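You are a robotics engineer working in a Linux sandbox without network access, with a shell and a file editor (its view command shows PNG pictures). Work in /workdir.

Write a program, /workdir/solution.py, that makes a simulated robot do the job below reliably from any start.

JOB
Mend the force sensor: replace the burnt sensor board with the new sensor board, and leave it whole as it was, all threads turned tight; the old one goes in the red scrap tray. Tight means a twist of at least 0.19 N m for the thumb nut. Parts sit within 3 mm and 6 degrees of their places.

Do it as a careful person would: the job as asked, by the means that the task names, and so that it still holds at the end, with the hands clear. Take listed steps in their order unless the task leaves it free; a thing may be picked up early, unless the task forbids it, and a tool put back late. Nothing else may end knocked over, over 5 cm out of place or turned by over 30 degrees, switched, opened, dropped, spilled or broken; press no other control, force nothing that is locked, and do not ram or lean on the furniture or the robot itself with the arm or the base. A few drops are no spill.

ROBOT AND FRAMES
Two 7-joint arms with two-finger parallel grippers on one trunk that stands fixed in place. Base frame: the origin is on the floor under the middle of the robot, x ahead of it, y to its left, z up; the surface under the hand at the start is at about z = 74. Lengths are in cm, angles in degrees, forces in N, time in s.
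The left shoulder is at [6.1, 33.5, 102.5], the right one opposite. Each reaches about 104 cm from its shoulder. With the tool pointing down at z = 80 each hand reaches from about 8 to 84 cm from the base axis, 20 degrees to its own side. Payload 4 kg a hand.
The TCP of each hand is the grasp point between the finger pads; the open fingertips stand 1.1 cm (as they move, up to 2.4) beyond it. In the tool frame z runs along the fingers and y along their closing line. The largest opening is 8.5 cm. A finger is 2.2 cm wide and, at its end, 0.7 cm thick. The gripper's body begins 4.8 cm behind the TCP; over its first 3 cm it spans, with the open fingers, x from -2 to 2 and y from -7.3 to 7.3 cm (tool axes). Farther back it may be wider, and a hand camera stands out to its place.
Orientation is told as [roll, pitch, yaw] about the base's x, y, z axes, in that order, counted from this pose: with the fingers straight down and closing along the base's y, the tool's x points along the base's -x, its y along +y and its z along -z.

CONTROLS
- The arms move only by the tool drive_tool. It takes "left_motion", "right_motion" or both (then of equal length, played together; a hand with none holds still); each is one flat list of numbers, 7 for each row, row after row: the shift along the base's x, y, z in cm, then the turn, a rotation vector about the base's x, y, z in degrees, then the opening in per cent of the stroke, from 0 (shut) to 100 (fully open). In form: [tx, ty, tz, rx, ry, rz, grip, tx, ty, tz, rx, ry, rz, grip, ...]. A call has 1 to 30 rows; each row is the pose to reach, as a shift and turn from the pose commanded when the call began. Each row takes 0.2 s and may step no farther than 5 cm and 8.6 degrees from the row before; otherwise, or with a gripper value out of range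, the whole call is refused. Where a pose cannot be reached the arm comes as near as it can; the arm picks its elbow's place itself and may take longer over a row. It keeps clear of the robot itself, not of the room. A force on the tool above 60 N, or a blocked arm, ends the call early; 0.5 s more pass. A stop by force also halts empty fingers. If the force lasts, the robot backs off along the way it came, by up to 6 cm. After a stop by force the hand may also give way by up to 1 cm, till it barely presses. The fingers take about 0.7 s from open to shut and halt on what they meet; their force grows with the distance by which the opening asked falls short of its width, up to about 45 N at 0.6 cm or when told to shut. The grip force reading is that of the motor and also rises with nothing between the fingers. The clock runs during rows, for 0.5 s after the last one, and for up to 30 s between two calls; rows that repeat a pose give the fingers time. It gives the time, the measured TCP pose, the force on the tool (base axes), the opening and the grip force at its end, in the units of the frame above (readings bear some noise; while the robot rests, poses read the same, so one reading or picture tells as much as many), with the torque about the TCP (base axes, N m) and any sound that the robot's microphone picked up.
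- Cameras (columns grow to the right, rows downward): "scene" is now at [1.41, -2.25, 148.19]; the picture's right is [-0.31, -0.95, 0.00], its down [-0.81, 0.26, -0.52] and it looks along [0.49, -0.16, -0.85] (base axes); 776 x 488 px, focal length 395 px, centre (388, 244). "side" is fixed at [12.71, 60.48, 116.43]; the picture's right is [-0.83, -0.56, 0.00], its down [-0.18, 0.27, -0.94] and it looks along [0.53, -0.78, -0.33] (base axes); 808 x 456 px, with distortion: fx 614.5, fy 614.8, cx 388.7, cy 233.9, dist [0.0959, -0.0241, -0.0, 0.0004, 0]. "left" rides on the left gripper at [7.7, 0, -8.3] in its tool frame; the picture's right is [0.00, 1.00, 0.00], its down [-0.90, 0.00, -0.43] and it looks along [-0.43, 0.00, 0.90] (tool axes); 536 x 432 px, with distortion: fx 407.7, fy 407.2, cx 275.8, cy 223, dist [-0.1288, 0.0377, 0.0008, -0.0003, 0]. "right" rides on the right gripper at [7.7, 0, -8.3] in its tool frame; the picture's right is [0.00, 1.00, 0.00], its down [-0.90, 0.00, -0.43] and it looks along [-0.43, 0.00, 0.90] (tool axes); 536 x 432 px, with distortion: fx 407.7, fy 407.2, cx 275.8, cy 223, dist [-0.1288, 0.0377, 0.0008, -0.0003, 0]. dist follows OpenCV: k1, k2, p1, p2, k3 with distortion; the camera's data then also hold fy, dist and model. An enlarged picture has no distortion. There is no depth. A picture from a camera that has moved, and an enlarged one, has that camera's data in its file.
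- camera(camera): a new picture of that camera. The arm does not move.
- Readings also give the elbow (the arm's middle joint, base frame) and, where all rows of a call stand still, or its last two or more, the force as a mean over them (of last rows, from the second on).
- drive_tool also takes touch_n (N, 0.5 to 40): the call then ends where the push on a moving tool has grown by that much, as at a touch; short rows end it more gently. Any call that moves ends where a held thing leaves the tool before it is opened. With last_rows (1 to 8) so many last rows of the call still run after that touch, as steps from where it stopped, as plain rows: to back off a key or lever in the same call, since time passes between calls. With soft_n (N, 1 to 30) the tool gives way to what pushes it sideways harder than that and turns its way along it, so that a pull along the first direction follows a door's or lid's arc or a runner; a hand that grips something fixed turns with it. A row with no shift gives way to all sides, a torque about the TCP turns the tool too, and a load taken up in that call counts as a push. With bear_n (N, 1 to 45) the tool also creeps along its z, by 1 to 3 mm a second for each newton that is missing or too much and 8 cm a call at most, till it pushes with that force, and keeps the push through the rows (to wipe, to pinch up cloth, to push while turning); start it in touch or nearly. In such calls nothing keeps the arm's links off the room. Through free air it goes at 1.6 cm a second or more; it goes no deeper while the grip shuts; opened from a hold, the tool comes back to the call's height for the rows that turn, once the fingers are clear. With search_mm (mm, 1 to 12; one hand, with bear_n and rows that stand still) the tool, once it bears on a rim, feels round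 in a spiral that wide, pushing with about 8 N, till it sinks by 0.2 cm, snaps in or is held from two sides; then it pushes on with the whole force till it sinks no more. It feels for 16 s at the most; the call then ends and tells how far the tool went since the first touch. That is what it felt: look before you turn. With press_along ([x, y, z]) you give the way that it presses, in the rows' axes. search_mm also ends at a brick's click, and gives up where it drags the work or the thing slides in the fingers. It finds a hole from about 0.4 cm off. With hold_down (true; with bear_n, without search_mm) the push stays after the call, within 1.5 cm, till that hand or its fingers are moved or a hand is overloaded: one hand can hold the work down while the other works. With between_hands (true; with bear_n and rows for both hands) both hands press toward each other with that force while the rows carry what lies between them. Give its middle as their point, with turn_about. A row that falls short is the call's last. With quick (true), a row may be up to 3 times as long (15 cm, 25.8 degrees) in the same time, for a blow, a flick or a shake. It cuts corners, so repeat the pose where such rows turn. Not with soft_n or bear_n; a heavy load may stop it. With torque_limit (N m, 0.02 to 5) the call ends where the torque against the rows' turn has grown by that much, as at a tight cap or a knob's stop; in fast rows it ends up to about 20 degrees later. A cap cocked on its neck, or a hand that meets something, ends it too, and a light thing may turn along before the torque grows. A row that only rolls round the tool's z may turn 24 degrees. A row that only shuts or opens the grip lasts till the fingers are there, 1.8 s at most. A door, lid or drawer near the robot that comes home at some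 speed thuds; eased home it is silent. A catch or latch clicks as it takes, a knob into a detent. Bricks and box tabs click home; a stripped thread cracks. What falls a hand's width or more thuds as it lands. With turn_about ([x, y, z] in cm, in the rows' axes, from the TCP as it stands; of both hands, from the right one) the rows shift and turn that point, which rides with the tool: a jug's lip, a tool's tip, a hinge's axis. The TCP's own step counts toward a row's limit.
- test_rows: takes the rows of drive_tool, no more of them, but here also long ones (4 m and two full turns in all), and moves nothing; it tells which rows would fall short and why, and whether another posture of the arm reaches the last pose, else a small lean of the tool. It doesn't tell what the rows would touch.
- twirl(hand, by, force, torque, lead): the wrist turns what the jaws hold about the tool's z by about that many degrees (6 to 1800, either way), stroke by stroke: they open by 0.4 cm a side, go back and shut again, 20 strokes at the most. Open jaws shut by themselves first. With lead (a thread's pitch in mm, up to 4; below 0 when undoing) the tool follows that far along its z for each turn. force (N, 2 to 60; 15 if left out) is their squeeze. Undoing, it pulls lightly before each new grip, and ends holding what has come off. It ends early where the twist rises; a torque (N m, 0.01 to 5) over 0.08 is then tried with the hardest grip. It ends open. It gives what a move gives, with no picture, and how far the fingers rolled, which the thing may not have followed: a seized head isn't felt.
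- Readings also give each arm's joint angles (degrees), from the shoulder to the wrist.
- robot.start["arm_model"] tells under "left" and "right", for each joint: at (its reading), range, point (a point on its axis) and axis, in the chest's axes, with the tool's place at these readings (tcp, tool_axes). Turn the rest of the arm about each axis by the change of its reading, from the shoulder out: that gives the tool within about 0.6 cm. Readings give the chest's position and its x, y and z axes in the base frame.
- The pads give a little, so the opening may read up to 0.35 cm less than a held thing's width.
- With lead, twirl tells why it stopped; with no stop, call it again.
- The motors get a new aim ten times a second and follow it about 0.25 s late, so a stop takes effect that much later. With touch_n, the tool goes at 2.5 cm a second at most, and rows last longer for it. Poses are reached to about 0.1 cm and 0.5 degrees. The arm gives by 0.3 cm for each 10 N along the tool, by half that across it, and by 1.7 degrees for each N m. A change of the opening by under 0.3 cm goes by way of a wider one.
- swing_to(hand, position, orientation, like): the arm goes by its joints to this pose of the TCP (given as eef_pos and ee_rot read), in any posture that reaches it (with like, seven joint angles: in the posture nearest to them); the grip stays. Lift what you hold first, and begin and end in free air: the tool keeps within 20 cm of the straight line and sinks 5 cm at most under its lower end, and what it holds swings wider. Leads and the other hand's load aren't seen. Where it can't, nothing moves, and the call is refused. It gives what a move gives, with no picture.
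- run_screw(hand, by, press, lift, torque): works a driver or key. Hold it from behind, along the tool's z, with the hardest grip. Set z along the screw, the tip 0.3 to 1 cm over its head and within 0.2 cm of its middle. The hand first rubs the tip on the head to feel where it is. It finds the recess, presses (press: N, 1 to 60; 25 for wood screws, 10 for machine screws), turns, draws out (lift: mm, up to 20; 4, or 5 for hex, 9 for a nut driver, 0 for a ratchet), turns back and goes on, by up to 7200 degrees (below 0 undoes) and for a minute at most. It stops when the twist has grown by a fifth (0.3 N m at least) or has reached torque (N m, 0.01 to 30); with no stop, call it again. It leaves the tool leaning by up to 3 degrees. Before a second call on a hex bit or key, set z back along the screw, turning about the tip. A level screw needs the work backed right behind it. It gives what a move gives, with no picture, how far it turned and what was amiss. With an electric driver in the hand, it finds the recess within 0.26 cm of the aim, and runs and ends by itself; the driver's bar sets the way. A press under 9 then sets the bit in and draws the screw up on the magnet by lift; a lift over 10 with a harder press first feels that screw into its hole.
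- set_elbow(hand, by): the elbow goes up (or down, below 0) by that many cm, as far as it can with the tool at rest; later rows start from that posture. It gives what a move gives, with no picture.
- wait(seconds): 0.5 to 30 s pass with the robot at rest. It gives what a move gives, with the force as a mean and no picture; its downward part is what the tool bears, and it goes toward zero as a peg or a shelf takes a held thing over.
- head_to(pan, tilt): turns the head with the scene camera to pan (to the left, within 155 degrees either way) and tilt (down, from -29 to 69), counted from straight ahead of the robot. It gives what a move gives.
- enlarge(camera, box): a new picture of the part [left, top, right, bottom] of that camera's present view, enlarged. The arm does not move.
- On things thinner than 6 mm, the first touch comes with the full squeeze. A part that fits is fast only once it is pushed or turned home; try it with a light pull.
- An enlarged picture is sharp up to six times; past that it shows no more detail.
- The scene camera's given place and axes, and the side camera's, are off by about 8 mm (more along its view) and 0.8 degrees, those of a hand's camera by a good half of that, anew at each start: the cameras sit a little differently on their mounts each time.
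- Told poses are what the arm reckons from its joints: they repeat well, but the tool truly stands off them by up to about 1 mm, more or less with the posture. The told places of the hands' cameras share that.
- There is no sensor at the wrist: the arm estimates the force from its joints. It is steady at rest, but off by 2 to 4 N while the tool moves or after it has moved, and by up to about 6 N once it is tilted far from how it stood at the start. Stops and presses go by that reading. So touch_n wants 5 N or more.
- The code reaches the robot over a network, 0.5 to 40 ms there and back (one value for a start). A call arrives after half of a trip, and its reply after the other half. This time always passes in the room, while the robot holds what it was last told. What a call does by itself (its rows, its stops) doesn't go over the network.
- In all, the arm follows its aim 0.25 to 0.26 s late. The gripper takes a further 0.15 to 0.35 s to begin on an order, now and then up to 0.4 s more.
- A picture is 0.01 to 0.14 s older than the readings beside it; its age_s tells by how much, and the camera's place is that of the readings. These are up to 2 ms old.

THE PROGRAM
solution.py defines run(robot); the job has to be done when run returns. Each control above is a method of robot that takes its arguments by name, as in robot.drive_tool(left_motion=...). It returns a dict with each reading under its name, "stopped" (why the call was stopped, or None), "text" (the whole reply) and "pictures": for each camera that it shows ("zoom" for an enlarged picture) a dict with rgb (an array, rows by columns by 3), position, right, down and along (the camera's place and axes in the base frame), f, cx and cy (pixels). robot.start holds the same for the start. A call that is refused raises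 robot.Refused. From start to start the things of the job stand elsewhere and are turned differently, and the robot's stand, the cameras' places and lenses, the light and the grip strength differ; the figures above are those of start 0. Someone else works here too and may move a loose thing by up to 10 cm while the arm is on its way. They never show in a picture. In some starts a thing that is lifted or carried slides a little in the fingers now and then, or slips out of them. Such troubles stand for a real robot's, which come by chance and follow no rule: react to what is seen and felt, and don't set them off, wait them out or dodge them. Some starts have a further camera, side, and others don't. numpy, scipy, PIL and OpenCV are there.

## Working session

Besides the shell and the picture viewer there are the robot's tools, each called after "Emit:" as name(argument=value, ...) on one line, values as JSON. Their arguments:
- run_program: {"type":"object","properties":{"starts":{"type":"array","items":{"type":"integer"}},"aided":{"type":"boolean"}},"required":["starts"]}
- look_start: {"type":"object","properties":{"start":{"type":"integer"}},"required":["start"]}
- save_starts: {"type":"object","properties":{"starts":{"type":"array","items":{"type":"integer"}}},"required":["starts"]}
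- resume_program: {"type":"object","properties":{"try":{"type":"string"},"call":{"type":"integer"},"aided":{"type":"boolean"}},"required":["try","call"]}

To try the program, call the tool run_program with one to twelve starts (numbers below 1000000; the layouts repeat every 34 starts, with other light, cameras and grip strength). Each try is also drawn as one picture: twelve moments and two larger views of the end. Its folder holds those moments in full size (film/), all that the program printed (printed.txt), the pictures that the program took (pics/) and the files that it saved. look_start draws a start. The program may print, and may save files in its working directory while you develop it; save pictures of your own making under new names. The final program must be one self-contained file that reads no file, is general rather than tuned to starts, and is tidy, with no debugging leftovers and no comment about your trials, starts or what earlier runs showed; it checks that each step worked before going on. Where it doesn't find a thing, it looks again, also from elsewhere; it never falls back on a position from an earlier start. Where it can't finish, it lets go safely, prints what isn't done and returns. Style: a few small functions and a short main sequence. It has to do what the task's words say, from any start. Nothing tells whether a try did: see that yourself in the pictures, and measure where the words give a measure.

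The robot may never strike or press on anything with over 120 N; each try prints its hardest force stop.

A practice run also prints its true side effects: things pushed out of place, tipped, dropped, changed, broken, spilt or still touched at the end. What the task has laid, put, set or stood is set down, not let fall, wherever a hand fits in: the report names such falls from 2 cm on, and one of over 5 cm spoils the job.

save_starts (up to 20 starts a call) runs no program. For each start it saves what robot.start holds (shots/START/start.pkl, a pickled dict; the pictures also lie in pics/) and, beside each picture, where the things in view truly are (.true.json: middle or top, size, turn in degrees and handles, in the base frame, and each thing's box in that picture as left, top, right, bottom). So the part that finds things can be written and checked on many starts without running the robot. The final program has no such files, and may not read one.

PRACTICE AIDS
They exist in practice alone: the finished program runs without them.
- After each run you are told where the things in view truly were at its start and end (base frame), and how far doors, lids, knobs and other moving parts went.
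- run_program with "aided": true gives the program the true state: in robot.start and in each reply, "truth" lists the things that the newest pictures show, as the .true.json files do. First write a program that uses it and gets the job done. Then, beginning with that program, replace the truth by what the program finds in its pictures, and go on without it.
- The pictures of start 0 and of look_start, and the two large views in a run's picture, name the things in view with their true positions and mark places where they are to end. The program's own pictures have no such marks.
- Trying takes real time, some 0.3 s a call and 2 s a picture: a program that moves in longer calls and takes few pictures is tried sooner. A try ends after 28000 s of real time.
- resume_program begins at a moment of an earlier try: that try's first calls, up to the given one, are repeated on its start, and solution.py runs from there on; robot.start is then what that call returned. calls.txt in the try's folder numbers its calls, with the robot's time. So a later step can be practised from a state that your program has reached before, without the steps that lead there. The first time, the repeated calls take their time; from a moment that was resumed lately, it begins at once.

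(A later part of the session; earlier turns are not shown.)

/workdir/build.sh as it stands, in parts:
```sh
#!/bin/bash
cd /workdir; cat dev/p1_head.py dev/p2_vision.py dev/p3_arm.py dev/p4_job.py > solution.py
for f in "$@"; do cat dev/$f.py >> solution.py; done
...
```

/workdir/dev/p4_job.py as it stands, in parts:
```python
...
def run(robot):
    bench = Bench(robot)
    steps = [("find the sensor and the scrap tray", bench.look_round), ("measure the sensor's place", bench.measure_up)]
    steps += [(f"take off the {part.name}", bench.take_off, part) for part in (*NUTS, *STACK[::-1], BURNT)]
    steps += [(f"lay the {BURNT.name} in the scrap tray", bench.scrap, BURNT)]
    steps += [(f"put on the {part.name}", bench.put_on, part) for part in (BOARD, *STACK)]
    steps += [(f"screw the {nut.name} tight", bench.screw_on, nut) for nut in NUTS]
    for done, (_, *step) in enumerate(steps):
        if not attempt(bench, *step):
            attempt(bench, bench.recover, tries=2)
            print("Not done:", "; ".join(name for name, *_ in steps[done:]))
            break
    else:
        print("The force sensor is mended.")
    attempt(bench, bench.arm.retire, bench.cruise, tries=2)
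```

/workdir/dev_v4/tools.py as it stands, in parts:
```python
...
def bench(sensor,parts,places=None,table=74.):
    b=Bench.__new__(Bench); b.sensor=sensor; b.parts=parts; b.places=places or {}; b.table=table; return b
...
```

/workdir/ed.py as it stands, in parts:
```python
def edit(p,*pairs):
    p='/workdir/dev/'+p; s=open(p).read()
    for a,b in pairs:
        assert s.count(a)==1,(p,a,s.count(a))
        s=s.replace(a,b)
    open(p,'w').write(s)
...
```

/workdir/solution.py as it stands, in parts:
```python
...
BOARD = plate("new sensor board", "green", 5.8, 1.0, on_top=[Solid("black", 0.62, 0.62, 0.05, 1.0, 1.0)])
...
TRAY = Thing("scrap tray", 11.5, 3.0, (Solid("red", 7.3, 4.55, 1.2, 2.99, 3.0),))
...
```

Emit:
run_program(starts=[47,3,10,14,21,29], aided=true)

```text
start 47: the program ran to its end; ended at 1147 s after 654 calls; force stops 0; side effects: none; picture: runs/030_start47/film.png
truly, at the start (base frame, cm): new sensor board middle [62.2, -18.6, 74.5], turned 94.0 degrees; spacer frame middle [69.5, -5.0, 78.5], turned -90.0 degrees; measuring cross middle [69.5, -5.0, 79.6], turned -90.0 degrees; dust seal middle [69.5, -5.0, 80.6], turned -90.0 degrees; tool plate middle [69.5, -5.0, 82.0], turned -90.0 degrees; thumb nut middle [69.5, -1.2, 83.0], turned -90.0 degrees; thumb nut middle [69.5, -8.8, 83.0], turned -90.0 degrees; burnt sensor board middle [69.5, -5.0, 77.5], turned -90.0 degrees; red scrap tray top [81.0, 25.0, 74.4], turned -90.0 degrees; tennis ball middle [73.1, -39.2, 77.7], turned -75.0 degrees; sensor housing middle [69.5, -5.0, 78.5], turned -90.0 degrees; white dish middle [73.1, -39.2, 75.2], turned -75.0 degrees
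truly, at the end (base frame, cm): new sensor board middle [69.5, -5.1, 77.5], turned 91.0 degrees; spacer frame middle [69.5, -5.1, 78.5], turned -89.0 degrees; measuring cross middle [69.5, -5.1, 79.6], turned -89.0 degrees; dust seal middle [69.5, -5.1, 80.6], turned -90.0 degrees; tool plate middle [69.5, -5.1, 82.0], turned -90.0 degrees; thumb nut middle [69.5, -1.3, 83.7], turned -143.0 degrees; thumb nut middle [69.5, -8.9, 83.7], turned 27.0 degrees; burnt sensor board middle [81.1, 24.9, 74.9], turned -89.0 degrees; red scrap tray top [81.0, 25.0, 74.4], turned -90.0 degrees
230s #101 DROP first thumb nut [-5.4 -1.8 11.7]
455s #208 DROP second thumb nut [ 3.7 -0.  11.7]
541s #261 DROP tool plate [-0.   0.   7.5]
584s #286 DROP dust seal [-0.   0.   8.9]
673s #335 DROP burnt sensor board [-0.   0.   9.8]
767s #396 DROP new sensor board [0.  0.  9.4]
805s #420 DROP spacer frame [0.  0.  3.6]
840s #443 DROP measuring cross [0. 0. 9.]
872s #465 DROP dust seal [-0.   0.   8.1]
934s #511 DROP first thumb nut [-3.8 -0.   9.4]
1001s #559 Setback: the first thumb nut is on its thread
1032s #580 DROP second thumb nut [3.8 0.  9.7]
1141s #653 The force sensor is mended.
real 1411

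start 3: the program ran to its end; ended at 918 s after 546 calls; force stops 0; side effects: none; picture: runs/030_start3/film.png
truly, at the start (base frame, cm): new sensor board middle [51.2, -23.6, 74.5], turned -80.0 degrees; spacer frame middle [54.5, 5.0, 78.5], turned -90.0 degrees; measuring cross middle [54.5, 5.0, 79.6], turned -90.0 degrees; dust seal middle [54.5, 5.0, 80.6], turned -90.0 degrees; tool plate middle [54.5, 5.0, 82.0], turned -90.0 degrees; thumb nut middle [54.5, 8.8, 83.0], turned -90.0 degrees; thumb nut middle [54.5, 1.2, 83.0], turned -90.0 degrees; burnt sensor board middle [54.5, 5.0, 77.5], turned -90.0 degrees; red scrap tray top [66.0, 35.0, 74.4], turned -90.0 degrees; tennis ball middle [63.6, -26.7, 77.7], turned -58.0 degrees; sensor housing middle [54.5, 5.0, 78.5], turned -90.0 degrees; white dish middle [63.6, -26.7, 75.2], turned -58.0 degrees; red scrap tray middle [66.0, 35.0, 75.5], turned -90.0 degrees; leaflet middle [87.7, -5.2, 87.3], turned -91.0 degrees
truly, at the end (base frame, cm): new sensor board middle [54.6, 5.0, 77.5], turned -89.0 degrees; spacer frame middle [54.6, 5.0, 78.5], turned -89.0 degrees; measuring cross middle [54.6, 5.0, 79.6], turned -89.0 degrees; dust seal middle [54.5, 5.0, 80.6], turned -89.0 degrees; tool plate middle [54.5, 5.0, 82.0], turned -89.0 degrees; thumb nut middle [54.5, 8.8, 83.7], turned 172.0 degrees; thumb nut middle [54.6, 1.2, 83.7], turned -123.0 degrees; burnt sensor board middle [66.1, 35.0, 74.9], turned 90.0 degrees; red scrap tray top [66.0, 35.0, 74.4], turned -90.0 degrees; tennis ball middle [63.6, -26.7, 77.7], turned -58.0 degrees; red scrap tray middle [66.0, 35.0, 75.5], turned -90.0 degrees; white dish middle [63.6, -26.7, 75.2], turned -58.0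 degrees
427s #213 DROP spacer frame [-0.  -0.1  9.3]
530s #283 DROP burnt sensor board [ 0.  -0.   5.9]
618s #340 DROP new sensor board [0.  0.  7.9]
652s #362 DROP spacer frame [-0.  -0.   9.7]
689s #385 DROP measuring cross [0.  0.  6.3]
723s #409 DROP dust seal [0.  0.  6.8]
759s #434 DROP tool plate [0.  0.  7.3]
792s #456 DROP first thumb nut [-3.8 -0.   9.4]
839s #491 Setback: the first thumb nut is on its thread
864s #508 DROP second thumb nut [3.8 0.  8.7]
913s #543 Setback: the second thumb nut is on its thread
918s #546 The force sensor is mended.
real 1170

start 10: the program ran to its end; ended at 1060 s after 610 calls; force stops 0; side effects: none; picture: runs/030_start10/film.png
truly, at the start (base frame, cm): new sensor board middle [60.6, -12.7, 74.5], turned 132.0 degrees; spacer frame middle [69.5, -5.0, 78.5], turned -90.0 degrees; measuring cross middle [69.5, -5.0, 79.6], turned -90.0 degrees; dust seal middle [69.5, -5.0, 80.6], turned -90.0 degrees; tool plate middle [69.5, -5.0, 82.0], turned -90.0 degrees; thumb nut middle [69.5, -1.2, 83.0], turned -90.0 degrees; thumb nut middle [69.5, -8.8, 83.0], turned -90.0 degrees; burnt sensor board middle [69.5, -5.0, 77.5], turned -90.0 degrees; red scrap tray top [81.0, 25.0, 74.4], turned -90.0 degrees; sensor housing middle [69.5, -5.0, 78.5], turned -90.0 degrees; tennis ball middle [74.6, -38.2, 77.7], turned -117.0 degrees; white dish middle [74.6, -38.2, 75.2], turned -117.0 degrees
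truly, at the end (base frame, cm): new sensor board middle [69.5, -5.0, 77.5], turned 90.0 degrees; spacer frame middle [69.4, -5.0, 78.5], turned -89.0 degrees; measuring cross middle [69.4, -5.0, 79.6], turned -89.0 degrees; dust seal middle [69.4, -5.0, 80.6], turned -89.0 degrees; tool plate middle [69.4, -5.0, 82.0], turned -89.0 degrees; thumb nut middle [69.4, -1.2, 83.7], turned 113.0 degrees; thumb nut middle [69.5, -8.8, 83.7], turned -118.0 degrees; burnt sensor board middle [81.1, 25.3, 74.9], turned -90.0 degrees; red scrap tray top [81.0, 25.0, 74.4], turned -90.0 degrees
371s #163 DROP second thumb nut [ 3.8  0.  11.7]
488s #241 DROP dust seal [-0.   0.   8.4]
651s #335 DROP new sensor board [ 0.  -0.   9.4]
688s #358 DROP spacer frame [ 0. -0.  7.]
720s #380 DROP measuring cross [-0.   0.   9.4]
750s #402 DROP dust seal [-0.  -0.   8.4]
784s #424 DROP tool plate [-0.  -0.   9.8]
819s #446 DROP first thumb nut [-3.8 -0.   9.4]
949s #536 DROP second thumb nut [3.8 0.  9.6]
1055s #609 The force sensor is mended.
real 1326

start 14: the program ran to its end; ended at 1480 s after 868 calls; force stops 0; side effects: none; picture: runs/030_start14/film.png
truly, at the start (base frame, cm): new sensor board middle [74.6, -8.3, 74.5], turned -177.0 degrees; spacer frame middle [64.5, -10.0, 78.5], turned -90.0 degrees; measuring cross middle [64.5, -10.0, 79.6], turned -90.0 degrees; dust seal middle [64.5, -10.0, 80.6], turned -90.0 degrees; tool plate middle [64.5, -10.0, 82.0], turned -90.0 degrees; thumb nut middle [64.5, -6.2, 83.0], turned -90.0 degrees; thumb nut middle [64.5, -13.8, 83.0], turned -90.0 degrees; burnt sensor board middle [64.5, -10.0, 77.5], turned -90.0 degrees; red scrap tray top [76.0, 20.0, 74.4], turned -90.0 degrees; sensor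 housing middle [64.5, -10.0, 78.5], turned -90.0 degrees; red scrap tray middle [76.0, 20.0, 75.5], turned -90.0 degrees; tennis ball middle [76.8, -45.7, 77.7], turned -105.0 degrees
truly, at the end (base frame, cm): new sensor board middle [64.3, -10.0, 77.5], turned -90.0 degrees; spacer frame middle [64.3, -10.0, 78.5], turned -90.0 degrees; measuring cross middle [64.3, -10.0, 79.6], turned 90.0 degrees; dust seal middle [64.3, -10.0, 80.6], turned -90.0 degrees; tool plate middle [64.2, -10.0, 82.0], turned -90.0 degrees; thumb nut middle [64.2, -6.2, 83.7], turned 66.0 degrees; thumb nut middle [64.3, -13.8, 83.7], turned 103.0 degrees; burnt sensor board middle [76.0, 20.0, 74.9], turned -90.0 degrees; red scrap tray top [76.0, 20.0, 74.4], turned -90.0 degrees
378s #177 DROP tool plate [ 0. -0.  8.]
422s #203 DROP dust seal [-0.  -0.1  8.8]
485s #239 DROP spacer frame [-0.  -0.   4.5]
526s #264 DROP burnt sensor board [-0.  -0.1  9.3]
645s #339 DROP new sensor board [ 0.  -0.   7.4]
674s #361 DROP spacer frame [ 0.  -0.   9.4]
812s #459 DROP measuring cross [-0.  -0.   9.7]
1180s #671 DROP dust seal [-0.  -0.   9.4]
1216s #696 DROP tool plate [0.  0.  7.6]
1245s #718 DROP first thumb nut [-3.8 -0.   9.6]
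1366s #794 DROP second thumb nut [ 3.8 -0.   8.9]
1474s #867 The force sensor is mended.
real 1736

start 21: the program ran to its end; ended at 1268 s after 730 calls; force stops 0; side effects: none; picture: runs/030_start21/film.png
truly, at the start (base frame, cm): new sensor board middle [60.3, -15.7, 74.5], turned 47.0 degrees; spacer frame middle [64.5, 0.0, 78.5], turned -90.0 degrees; measuring cross middle [64.5, 0.0, 79.6], turned -90.0 degrees; dust seal middle [64.5, 0.0, 80.6], turned -90.0 degrees; tool plate middle [64.5, 0.0, 82.0], turned -90.0 degrees; thumb nut middle [64.5, 3.8, 83.0], turned -90.0 degrees; thumb nut middle [64.5, -3.8, 83.0], turned -90.0 degrees; burnt sensor board middle [64.5, 0.0, 77.5], turned -90.0 degrees; red scrap tray top [76.0, 30.0, 74.4], turned -90.0 degrees; tennis ball middle [66.9, -37.9, 77.7], turned -118.0 degrees; white dish middle [66.9, -37.9, 75.2], turned -118.0 degrees; sensor housing middle [64.5, 0.0, 78.5], turned -90.0 degrees
truly, at the end (base frame, cm): new sensor board middle [64.5, 0.0, 77.5], turned 90.0 degrees; spacer frame middle [64.5, 0.0, 78.5], turned -90.0 degrees; measuring cross middle [64.4, 0.0, 79.6], turned -90.0 degrees; dust seal middle [64.5, 0.0, 80.6], turned -90.0 degrees; tool plate middle [64.5, 0.0, 82.0], turned -90.0 degrees; thumb nut middle [64.5, 3.8, 83.7], turned -106.0 degrees; thumb nut middle [64.5, -3.8, 83.7], turned -158.0 degrees; burnt sensor board middle [75.7, 32.4, 74.9], turned -90.0 degrees; red scrap tray top [75.9, 32.3, 74.4], turned -90.0 degrees; tennis ball middle [66.9, -37.9, 77.7], turned -118.0 degrees; white dish middle [66.9, -37.9, 75.2], turned -118.0 degrees
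231s #101 DROP first thumb nut [-5.3 -1.5 11.7]
530s #258 DROP second thumb nut [ 3.7  0.  11.7]
625s #324 DROP tool plate [ 0.  -0.   8.9]
688s #361 DROP measuring cross [0.  0.  5.5]
729s #386 DROP spacer frame [-0.   0.   9.3]
773s #411 DROP burnt sensor board [ 0.  -0.   8.8]
864s #468 DROP new sensor board [ 0.  -0.   9.4]
895s #490 DROP spacer frame [0.  0.  9.3]
926s #512 DROP measuring cross [0.  0.  8.1]
1012s #568 DROP dust seal [-0.  -0.   5.9]
1046s #590 DROP tool plate [0.  0.  9.4]
1089s #614 DROP first thumb nut [-3.9 -0.   9.5]
1142s #650 Setback: the first thumb nut is on its thread
1165s #666 DROP second thumb nut [ 3.8 -0.   9.4]
1263s #729 The force sensor is mended.
real 1531

start 29: the program ran to its end; ended at 1873 s after 1384 calls; force stops 0; side effects: none; picture: runs/030_start29/film.png
truly, at the start (base frame, cm): new sensor board middle [54.1, -22.4, 74.5], turned -106.0 degrees; spacer frame middle [59.5, -10.0, 78.5], turned -90.0 degrees; measuring cross middle [59.5, -10.0, 79.6], turned -90.0 degrees; dust seal middle [59.5, -10.0, 80.6], turned -90.0 degrees; tool plate middle [59.5, -10.0, 82.0], turned -90.0 degrees; thumb nut middle [59.5, -6.2, 83.0], turned -90.0 degrees; thumb nut middle [59.5, -13.8, 83.0], turned -90.0 degrees; burnt sensor board middle [59.5, -10.0, 77.5], turned -90.0 degrees; red scrap tray top [71.0, 20.0, 74.4], turned -90.0 degrees; sensor housing middle [59.5, -10.0, 78.5], turned -90.0 degrees; tennis ball middle [66.3, -44.6, 77.7], turned -54.0 degrees; white dish middle [66.3, -44.6, 75.2], turned -54.0 degrees; red scrap tray middle [71.0, 20.0, 75.5], turned -90.0 degrees
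truly, at the end (base frame, cm): new sensor board middle [53.8, -22.4, 74.5], turned -104.0 degrees; spacer frame middle [59.5, -10.1, 78.5], turned -90.0 degrees; measuring cross middle [59.5, -10.1, 79.6], turned -90.0 degrees; dust seal middle [59.5, -10.1, 80.6], turned -90.0 degrees; tool plate middle [59.5, -10.1, 82.0], turned -90.0 degrees; thumb nut middle [59.7, 3.0, 74.9], turned -9.0 degrees; thumb nut middle [84.0, -34.0, 74.9], turned -46.0 degrees; burnt sensor board middle [59.5, -10.1, 77.5], turned -90.0 degrees; red scrap tray top [71.0, 20.0, 74.4], turned -90.0 degrees; tennis ball middle [66.3, -44.6, 77.7], turned -54.0 degrees; white dish middle [66.3, -44.6, 75.2], turned -54.0 degrees
351s #164 DROP second thumb nut [ 5.   0.  11.7]
470s #261 Setback: the second thumb nut is nowhere to be seen
585s #354 Setback: the second thumb nut is nowhere to be seen
699s #447 Setback: the second thumb nut is nowhere to be seen
818s #541 Setback: the second thumb nut is nowhere to be seen
933s #634 Setback: the second thumb nut is nowhere to be seen
1045s #727 Setback: the second thumb nut is nowhere to be seen
1161s #821 Setback: the second thumb nut is nowhere to be seen
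1279s #914 Setback: the second thumb nut is nowhere to be seen
1395s #1007 Setback: the second thumb nut is nowhere to be seen
1513s #1101 Setback: the second thumb nut is nowhere to be seen
1633s #1194 Setback: the second thumb nut is nowhere to be seen
1748s #1287 Setback: the second thumb nut is nowhere to be seen
1868s #1382 Setback: the second thumb nut is nowhere to be seen
1873s #1384 Not done: take off the second thumb nut; take off the tool plate; take off the dust seal; take off the measuring cross; 
real 1947
```

```bash
cd /workdir; cat lg.sh; W=200 ./lg.sh 030_start29 164 262 'fit\|drive\|camera' | head -60; grep -n "recognise.*scrap tray" runs/030_start21/log.txt | cut -c1-200
```

```text
#!/bin/bash
# lg.sh run from to [pattern to drop]
awk -v a=$2 -v b=$3 '{n=substr($2,2)+0; if(n>=a&&n<=b) print}' runs/$1/log.txt | grep -Ev "${4:-camera| fit|cand|colour|find_fallen}" | sed -E -e 's/  */ /g; s/^ ?[0-9.]+ //; s/ F \[[^]]*\]//; s/([0-9]\.[0-9])[0-9]/\1/g; s/,//g; s/sensor board/b/; s/thumb //; s/measuring //' | cut -c1-${W:-130}
#164 drive r 7 {'touch_n': 7} [59.4 -14.0 86.5] [0.2 -0.2 5.3] w 2.5 35.0 j [-69 74 129]
#164 pulls_free right -> True 
#164 >> park 
#164 >> set_down [ 60.3 -29. 74. -90.4 0. 0. ]
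#164 !! DROP second nut [ 5. 0. 11.7]
#165 drive r 2 [59.4 -15.2 88.3] [0.2 -0.2 -2.4] w 2.5 35.0 j [-68 74 124]
#166 drive r 4 [59.5 -15.4 88.3] [0.2 -0.2 -2.4] w 3.8 0.1 j [-68 74 124] heard: thud
#167 drive r 5 [59.5 -15.4 91.2] [0.2 -0.2 -2.4] w 0.0 28.6 j [-69 71 126]
#167 !! Setback: the second nut slipped out of the fingers
#167 >> recover 
#168 wait {'seconds': 1}
#169 drive r 11 [36.0 -46.0 102.0] [0.2 0.4 -90.1] w 0.0 28.2 j [-83 105 87]
#170 swing r 0 {'position': [36.0 -46.0 102.0] 'orientation': [0 0 -90] 'like': [-24 5 0 107 0 69 114]} [36.0 -46.0 102.0] [-0.2 -0.2 -90.2] w 0.0 28.3 j [0 106 113]
#170 >> take_off second nut
#171 drive r 11 [59.4 -14.8 88.2] [0.2 0.1 -90.2] w 0.0 28.0 j [-9 74 66]
#172 drive r 1 [59.4 -14.8 88.2] [0.3 0.2 -90.2] w 0.0 28.1 j [-9 75 66]
#173 camera {'camera': 'right'}
#173 fit [] [ssss] [ 59.5 -10.1 74. -90.4 0. 0. ] -> [[ 59.5 -10.2 74. -90.3 0. 0. ]0.8] 
#173 track_sensor [burnt bspacer framecrossdust seal] -> True [ 59.5 -10.2 74. -90.3 0. 0. ]
#173 fit [] [s] [ 59.5 -14.0 82.1 -90.3 0. 0. ] -> [[ 59.5 -14.0 82.1 -90.3 0. 0. ]0.0] 
#173 colour_share s [ 59.5 -14.0 82.1 -90.3 0. 0. ] -> 0.2 
#173 sensor_shows [burnt bspacer framecrossdust seal] -> False 
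#173 >> set_right second nut
#173 >> find_fallen second nut
#174 drive r 11 [35.9 -46.0 102.0] [0.1 0.2 -90.0] w 0.0 28.1 j [-2 107 114]
#175 camera {'camera': 'scene'}
#175 candidates [s] 74.0 -> [[ 83.4 -33.5 74. -2.4 0. 0. ]] 
#176 drive r 9 [64.4 -34.4 91.3] [-0.2 0.1 -100.2] w 8.5 0.1 j [-2 66 81]
#177 drive r 1 [64.4 -34.4 91.3] [0.0 0.2 -100.1] w 8.5 0.1 j [-2 67 81]
#178 camera {'camera': 'right'}
#179 drive r 10 [65.5 -33.5 95.3] [0.1 0.2 179.4] w 8.5 0.2 j [16 60 7]
#180 drive r 1 [65.5 -33.5 95.3] [0.1 0.2 179.6] w 8.5 0.0 j [16 60 7]
#181 camera {'camera': 'right'}
#182 drive r 11 [61.0 -32.5 91.2] [0.0 -0.2 89.3] w 8.5 0.0 j [38 77 -72]
#183 drive r 1 [61.0 -32.4 91.3] [0.0 -0.3 89.5] w 8.5 0.0 j [38 77 -72]
#184 camera {'camera': 'right'}
#185 drive r 2 [67.9 -32.5 91.2] [0.2 -0.2 89.5] w 8.5 0.0 j [36 57 -75]
#186 drive r 1 [68.0 -32.5 91.2] [0.0 -0.3 89.5] w 8.5 0.0 j [36 57 -75]
#187 camera {'camera': 'right'}
#187 make_out [] second nut -> None [([59.7 3.0 74.9] -9.0 0) ([84.0 -34.0 74.9] -46.0 0)]
#188 drive r 6 [59.3 -14.4 91.3] [0.2 0.4 99.6] w 8.5 0.1 j [36 73 -82]
#189 drive r 1 [59.3 -14.5 91.3] [0.3 0.2 99.6] w 8.5 0.1 j [36 72 -82]
#190 camera {'camera': 'right'}
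#191 drive r 10 [60.5 -15.4 95.2] [0.0 0.0 179.6] w 8.5 0.1 j [16 66 -11]
#192 drive r 1 [60.5 -15.4 95.2] [0.0 0.0 179.8] w 8.5 0.2 j [16 66 -11]
#193 camera {'camera': 'right'}
#194 drive r 11 [63.0 -16.4 91.2] [0.0 -0.1 -90.4] w 8.5 0.1 j [-5 64 71]
#195 drive r 1 [63.0 -16.4 91.2] [0.0 -0.1 -90.4] w 8.5 0.1 j [-5 64 71]
#196 camera {'camera': 'right'}
#197 drive r 2 [55.9 -16.4 91.3] [0.2 -0.2 -90.4] w 8.5 0.1 j [-6 81 68]
#198 drive r 1 [56.0 -16.4 91.2] [0.0 -0.1 -90.4] w 8.5 0.1 j [-6 81 68]
#199 camera {'camera': 'right'}
#199 make_out [] second nut -> None [([59.7 3.0 74.9] -9.0 0) ([84.0 -34.0 74.9] -46.0 0)]
#200 drive r 21 [64.4 -9.2 91.2] [-0.1 0.2 99.5] w 8.5 0.0 j [34 54 -89]
#201 drive r 1 [64.4 -9.2 91.2] [-0.1 0.1 99.7] w 8.5 0.0 j [34 54 -88]
#202 camera {'camera': 'right'}
#203 drive r 10 [65.6 -10.1 95.4] [0.0 0.2 -179.9] w 8.5 0.1 j [18 45 -14]
#204 drive r 1 [65.6 -10.2 95.3] [0.1 0.1 179.9] w 8.5 0.1 j [19 45 -14]
#205 camera {'camera': 'right'}
#206 drive r 11 [68.0 -11.2 91.2] [0.1 -0.1 -90.5] w 8.5 0.1 j [2 42 71]
688: 818.6 #433    recognise   scrap tray -> [75.81 32.52 73.95 90.45  0.    0.  ] [([75.9, 32.3, 75.5], -90.0, 0)]
716: 834.0 #446    recognise   scrap tray -> [75.83 32.44 73.95 90.42  0.    0.  ] [([75.9, 32.3, 75.5], -90.0, 0)]
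729: 843.4 #454    recognise   scrap tray -> [75.83 32.34 73.95 90.51  0.    0.  ] [([75.9, 32.3, 75.5], -90.0, 0)]
```

View /workdir/runs/030_start29/film.png

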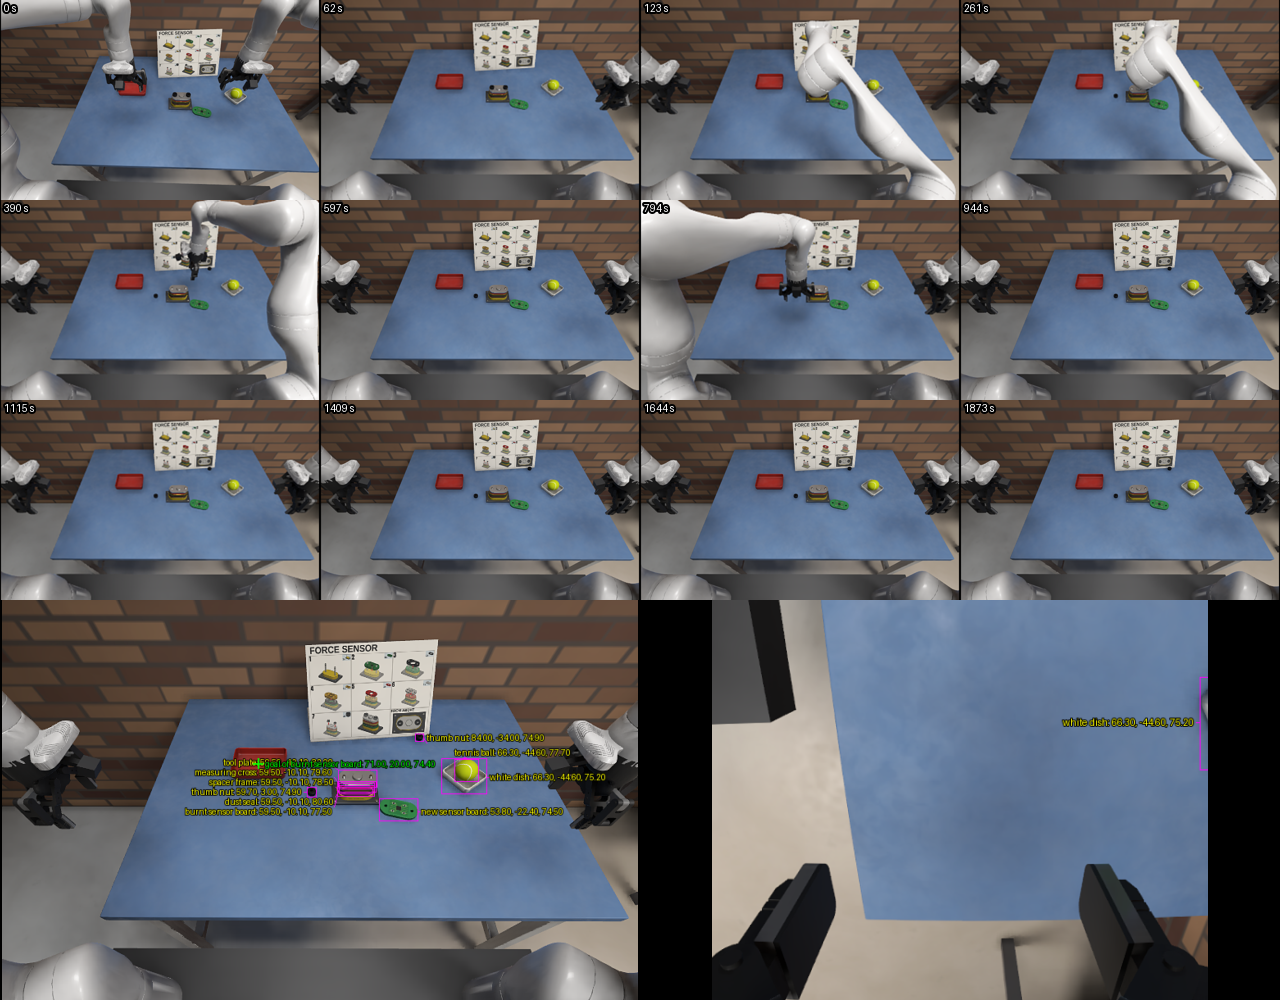

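```bash
cd /workdir && W=190 ./lg.sh 030_start21 101 260 'fit|drive|camera|cand|colour|track|swing|wait' | head -70
```

```text
#101 pulls_free right -> True 
#101 >> park 
#101 >> set_down [ 56.7 11.8 73.9 -90.1 0. 0. ]
#101 !! DROP first nut [-5.3 -1.5 11.7]
#104 !! Setback: the first nut slipped out of the fingers
#104 >> recover 
#107 >> take_off first nut
#110 sensor_shows [burnt bspacer framecrossdust seal] -> False 
#110 >> set_right first nut
#110 >> find_fallen first nut
#124 make_out [] first nut -> [[71.7 20.0 73.6 -0. 0. 0. ]180] [([71.8 20.1 74.9] 45.0 180) ([64.5 -3.8 83.0] -90.0 0)]
#124 >> take first nut [71.7 20.0 73.6 -0. 0. 0. ] G(0.1 [ 71.7 20.0 76.6 150. 0. 0. ] 3.8)
#129 >> push_clear first nut
#129 plan_push first nut [71.7 20.0 73.6 -0. 0. 0. ] -> [0.1[ 70.4 24.6 76.8 145. 16. 0. ][ 0.1 -0.9 0. ]4] 
#135 >> find_fallen first nut
#149 make_out [] first nut -> [[71.6 19.4 73.5 -0. 0. 0. ]180] [([71.7 19.4 74.9] 52.0 180) ([64.5 -3.8 83.0] -90.0 0)]
#149 >> take first nut [71.6 19.4 73.5 -0. 0. 0. ] G(0.1 [ 71.6 19.4 76.5 150. 0. 0. ] 3.8)
#153 >> tip_over 68
#154 >> set_down [48. 0.1 73.9 80. 0. 0. ]
#159 >> find_fallen first nut
#174 make_out [] first nut -> [[47.9 0.5 74.1 81.7 0. 0. ]89.8] [([48.1 0.7 75.2] -9.0 90) ([64.5 -3.8 83.0] -90.0 0)]
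#174 >> take first nut [47.9 0.5 74.1 81.7 0. 0. ] G(0.2 [47.9 0.5 77.0 81.7 0. 0. ] 3.8)
#178 >> tip_over 68
#179 >> set_down [44.4 -2.6 73.9 80. 0. 0. ]
#184 >> find_fallen first nut
#199 make_out [] first nut -> [[44.3 -2.0 73.9 -0. 0. 0. ]0] [([44.5 -2.1 74.9] 13.0 0) ([64.5 -3.8 83.0] -90.0 0)]
#199 >> take_off second nut
#203 sensor_shows [burnt bspacer framecrossdust seal] -> True 
#203 >> unscrew second nut
#210 pulls_free right -> False 
#216 pulls_free right -> False 
#222 pulls_free right -> False 
#228 pulls_free right -> False 
#234 pulls_free right -> False 
#240 pulls_free right -> False 
#246 pulls_free right -> False 
#252 pulls_free right -> False 
#258 pulls_free right -> True 
#258 >> park 
#258 >> set_down [ 54.3 -8. 73.9 -90.0 0. 0. ]
#258 !! DROP second nut [ 3.7 0. 11.7]
```

```bash
cd /workdir && W=190 ./lg.sh 030_start14 459 670 'fit|drive|camera|cand|colour|track|swing|wait|find_fallen' | head -70
```

```text
#459 measure_load right -> True [-0.0 -0.0 -2.1 -0.2 0.1 0.0] world [ 64.1 -9.9 83.9 -90.3 0.0 0.2] [([64.2 -10.0 84.5] -90.0 0)]
#459 !! DROP cross [-0. -0. 9.7]
#462 !! Setback: the cross slipped out of the fingers
#462 >> recover 
#464 >> put_on cross
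#467 sensor_shows [new bspacer framecross] -> False 
#467 >> fetch cross
#467 >> set_right cross
#481 make_out [] cross -> None [([59.3 -10.0 76.6] -90.0 131)]
#493 make_out [] cross -> None [([59.3 -10.0 76.6] -90.0 131)]
#505 make_out [] cross -> None [([59.3 -10.0 76.6] -90.0 131)]
#518 make_out [] cross -> None [([59.3 -10.0 76.6] -90.0 131)]
#530 make_out [] cross -> [[ 59.8 -9.8 76.2 -89.3 -1.7 53.1]180] [([59.3 -10.0 76.6] -90.0 131)]
#543 make_out [] cross -> [[ 59.6 -9.8 76.1 -90.3 0.6 47.8]0] [([59.3 -10.0 76.6] -90.0 131)]
#543 >> push_clear cross
#543 plan_push cross [ 59.6 -9.8 76.1 -90.3 0.6 47.8] -> [-1.3[ 59.6 -18.2 79.3 -175.6 16. 0. ][-0.0 1. 0. ]13] 
#562 make_out [] cross -> [[ 58.0 -8.6 74.6 -90.1 0.1 14.2 ]180] [([58.1 -8.7 75.3] -90.0 166)]
#562 >> take cross [ 58.0 -8.6 74.6 -90.1 0.1 14.2 ] G(40.2 [ 57.5 -9.8 76.7 -90.1 0.1 14.2 ] 7.0)
#562 >> push_clear cross
#562 plan_push cross [ 58.0 -8.6 74.6 -90.1 0.1 14.2 ] -> [-0.9[ 61.0 -1.1 77.8 158.4 0. 0. ][-0.3 -0.9 0. ]8] 
#581 make_out [] cross -> [[ 56.8 -9.9 73.9 -90.2 0. 0. ]180] [([57.0 -10.1 74.6] -90.0 180)]
#581 >> take cross [ 56.8 -9.9 73.9 -90.2 0. 0. ] G(40.2 [ 56.8 -11.1 76.1 -90.2 0. 0. ] 7.0)
#581 >> push_clear cross
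#581 plan_push cross [ 56.8 -9.9 73.9 -90.2 0. 0. ] -> [-0.3[ 57.9 -18.3 76.8 -167.6 16. 0. ][-0.2 0.9 0. ]8] 
#601 make_out [] cross -> [[56.2 -1.2 73.9 79.2 0. 0. ]180] [([56.4 -1.3 74.6] -101.0 180)]
#601 >> take cross [56.2 -1.2 73.9 79.2 0. 0. ] G(0.1 [ 56.4 -0.0 76.1 -100.8 0. 0. ] 7.0)
#605 >> turn_over 
#617 >> park 
#618 >> set_down [ 43.2 -11.3 73.9 89.8 0. 0. ]
#637 make_out [] cross -> [[ 42.9 -11.3 73.9 89.8 0. 0. ]0] [([43.1 -11.4 74.6] 90.0 0)]
#637 >> pick cross
#640 recognise cross -> [ 43. -11.3 73.9 89.6 0. 0. ] [([43.1 -11.4 74.6] 90.0 0)]
#643 recognise cross -> [ 43.0 -11.3 73.9 89.5 0. 0. ] [([43.1 -11.4 74.6] 90.0 0)]
#643 >> take cross [ 43.0 -11.3 73.9 89.5 0. 0. ] G(0.2 [ 43.0 -11.3 76.1 -90.4 0. 0. ] 7.0)
#647 >> line_up [ 64.2 -9.8 83.3 -90.1 0. 0. ]
#650 measure_load right -> True [-0.0 -0.0 -2.1 -0.0 0.0 -0.0] world [ 64.1 -9.8 83.9 -90.0 0.1 -0.1] [([64.2 -9.9 84.5] 90.0 0)]
#658 sensor_shows [new bspacer framecross] -> True 
#658 >> put_on dust seal
#658 >> fetch dust seal
#658 >> pick dust seal
#661 recognise dust seal -> [ 48.3 -29.9 73.9 90.2 0. 0. ] [([48.4 -30.0 74.4] -90.0 0)]
#664 recognise dust seal -> [ 48.3 -29.9 73.9 90.1 0. 0. ] [([48.4 -30.0 74.4] -90.0 0)]
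#664 >> take dust seal [ 48.3 -29.9 73.9 90.1 0. 0. ] G(0.3 [ 48.3 -29.9 76.2 -89.8 0. 0. ] 6.4)
#668 >> line_up [ 64.2 -9.8 83.3 -90.0 0. 0. ]
```

```bash
cd /workdir && W=190 ./lg.sh 030_start21 0 8 'fit|drive' | head -12;  W=220 ./lg.sh 030_start21 124 153 'fit|camera|cand' | grep -v "drive . 1 " | head -40; for r in runs/026_* runs/025_*; do grep -m3 candidates $r/log.txt | sed -E 's/.*-> \[\[ *([-0-9.]+) +([-0-9.]+) +[-0-9.]+ +([-0-9.]+).*/\1 \2 \3/' | tr '\n' ' '; grep -m1 track_sensor $r/log.txt | sed -E 's/.*True \[ *([-0-9.]+) +([-0-9.]+).*/\1 \2/'; done | awk '{printf "sensor err %.1f %.1f tray err %.1f %.1f yaw %s\n",$1-$10,$2-$11,$4-$10-11.5,$5-$11-30,$6}'
```

```text
#0 >> look_round 
#2 swing r 0 {'position': [36.0 -46.0 102.0] 'orientation': [0 0 -90] 'like': [-24 5 0 107 0 69 114]} [36.0 -46.0 101.9] [0.0 0.0 -89.9] w 8.5 0.0 j [-6 107 113]
#4 head_to {'pan': 0 'tilt': 54}
#5 camera {'camera': 'scene'}
#5 candidates [ssss] 74.0 -> [[62.4 -1.1 74. 90. 0. 0. ]] 
#5 candidates [s] 74.0 -> [[74.1 28.3 74. 90. 0. 0. ]] 
#5 candidates [s] 74.0 -> [[ 58.5 -16.7 74. 50. 0. 0. ]] 
#5 >> measure_up 
#8 feel_table right -> 73.9 
#124 make_out [] first nut -> [[71.7 20.0 73.6 -0. 0. 0. ]180] [([71.8 20.1 74.9] 45.0 180) ([64.5 -3.8 83.0] -90.0 0)]
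#124 >> take first nut [71.7 20.0 73.6 -0. 0. 0. ] G(0.1 [ 71.7 20.0 76.6 150. 0. 0. ] 3.8)
#125 drive l 10 [71.9 20.1 79.1] [-0.4 0.4 150.2] w 3.8 1.6 j [-4 48 17]
#126 drive l 9 {'touch_n': 8} [71.7 19.9 77.8] [0.4 0.2 149.7] w 3.9 0.1 j [-4 48 18] TOUCH
#127 drive l 9 {'touch_n': 8} [71.7 20.0 77.6] [0.2 0.0 149.7] w 3.8 0.1 j [-4 48 18] TOUCH
#128 drive l 7 {'touch_n': 8} [71.7 20.0 77.2] [-0.2 0.1 150.2] w 3.8 0.1 j [-4 48 17] TOUCH
#129 drive l 5 {'touch_n': 8} [71.7 20.0 77.2] [-0.1 -0.4 150.2] w 3.8 0.5 j [-4 47 17] TOUCH
#129 >> push_clear first nut
#129 plan_push first nut [71.7 20.0 73.6 -0. 0. 0. ] -> [0.1[ 70.4 24.6 76.8 145. 16. 0. ][ 0.1 -0.9 0. ]4] 
#130 drive l 7 [70.3 24.6 88.2] [0.1 15.9 144.8] w 0.0 31.0 j [-11 72 31]
#131 drive l 23 {'touch_n': 6} [70.4 24.6 79.5] [0.2 15.8 144.9] w 0.0 30.8 j [-11 76 32] TOUCH
#132 drive l 18 {'touch_n': 6} [70.4 24.6 79.5] [0.1 15.8 144.9] w 0.0 31.7 j [-11 76 32] TOUCH
#134 drive l 14 {'touch_n': 7} [71.6 17.7 79.9] [0.1 15.8 144.9] w 0.0 31.3 j [-9 71 25]
#135 drive l 5 [71.5 18.0 88.2] [0.1 15.9 144.9] w 0.0 31.5 j [-9 67 24]
#135 >> find_fallen first nut
#136 drive l 12 [35.9 46.0 102.0] [-0.1 0.4 90.1] w 0.0 31.1 j [-18 106 112]
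#138 drive l 21 [69.4 18.3 91.1] [0.1 0.1 -98.2] w 8.4 0.1 j [18 46 -88]
#141 drive l 10 [70.5 19.3 95.2] [0.1 0.2 -178.4] w 8.4 0.1 j [3 36 -12]
#144 drive l 11 [66.0 20.1 91.1] [-0.2 -0.1 92.0] w 8.4 0.1 j [-15 58 69]
#147 drive l 2 [73.0 20.3 91.3] [0.2 0.0 91.4] w 8.4 0.0 j [-14 29 74]
#149 make_out [] first nut -> [[71.6 19.4 73.5 -0. 0. 0. ]180] [([71.7 19.4 74.9] 52.0 180) ([64.5 -3.8 83.0] -90.0 0)]
#149 >> take first nut [71.6 19.4 73.5 -0. 0. 0. ] G(0.1 [ 71.6 19.4 76.5 150. 0. 0. ] 3.8)
#150 drive l 10 [71.6 19.4 78.5] [0.0 -0.1 150.0] w 3.8 0.1 j [-4 47 16]
#151 drive l 7 {'touch_n': 8} [71.6 19.4 76.5] [0.0 -0.1 150.0] w 3.8 0.1 j [-4 48 16]
#153 drive l 6 {'touch_n': 20} [71.6 19.4 79.6] [0.0 -0.1 150.0] w 2.5 38.7 j [-4 47 16]
#153 >> tip_over 68
sensor err 2.6 -0.7 tray err 3.4 -3.1 yaw 10.
sensor err 0.4 1.8 tray err -1.2 2.1 yaw 90.
sensor err -0.2 1.3 tray err -1.5 1.0 yaw 90.
sensor err -1.5 -1.0 tray err -2.2 -1.9 yaw 90.
sensor err -0.5 0.3 tray err 0.3 -0.3 yaw 90.
sensor err -2.1 1.0 tray err -4.6 0.4 yaw 90.
sensor err -0.2 0.0 tray err 0.3 -0.3 yaw 90.
sensor err 1.0 -0.8 tray err 2.4 0.1 yaw 90.
sensor err -0.4 -0.2 tray err -2.3 -0.5 yaw 90.
sensor err 1.4 -1.5 tray err -0.8 -1.8 yaw 90.
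sensor err -1.2 -0.5 tray err -3.4 -1.4 yaw 90.
sensor err -0.0 -0.1 tray err -1.6 -0.4 yaw 90.
sensor err 2.6 -0.7 tray err 3.4 -3.1 yaw 10.
sensor err 0.4 0.3 tray err 1.8 0.6 yaw 90.
sensor err -1.0 0.1 tray err -0.8 -0.5 yaw 90.
sensor err -0.5 0.3 tray err 0.3 0.0 yaw 90.
sensor err -0.0 -1.1 tray err -0.4 -2.0 yaw 100.
sensor err -1.9 -1.4 tray err -3.5 -1.7 yaw 90.
sensor err -1.6 0.1 tray err -1.4 -0.2 yaw 90.
sensor err -1.2 -0.1 tray err -1.9 -1.4 yaw 100.
```

```bash
cd /workdir && cat > e.py <<'E'
from ed import *
edit('p4_job.py',('''    steps = [("find the sensor and the scrap tray", bench.look_round), ("measure the sensor's place", bench.measure_up)]
''','''    steps = [("find the sensor", bench.look_round), ("measure the sensor's place", bench.measure_up)]
    steps += [(f"find the {thing.name}", bench.find, thing) for thing in (TRAY, BOARD)]
'''))
E
PYTHONPATH=. python e.py && ./build.sh && awk 'length>120' solution.py | wc -l; grep -c "DEV" solution.py
```

```text
1328 solution.py
0
0
```

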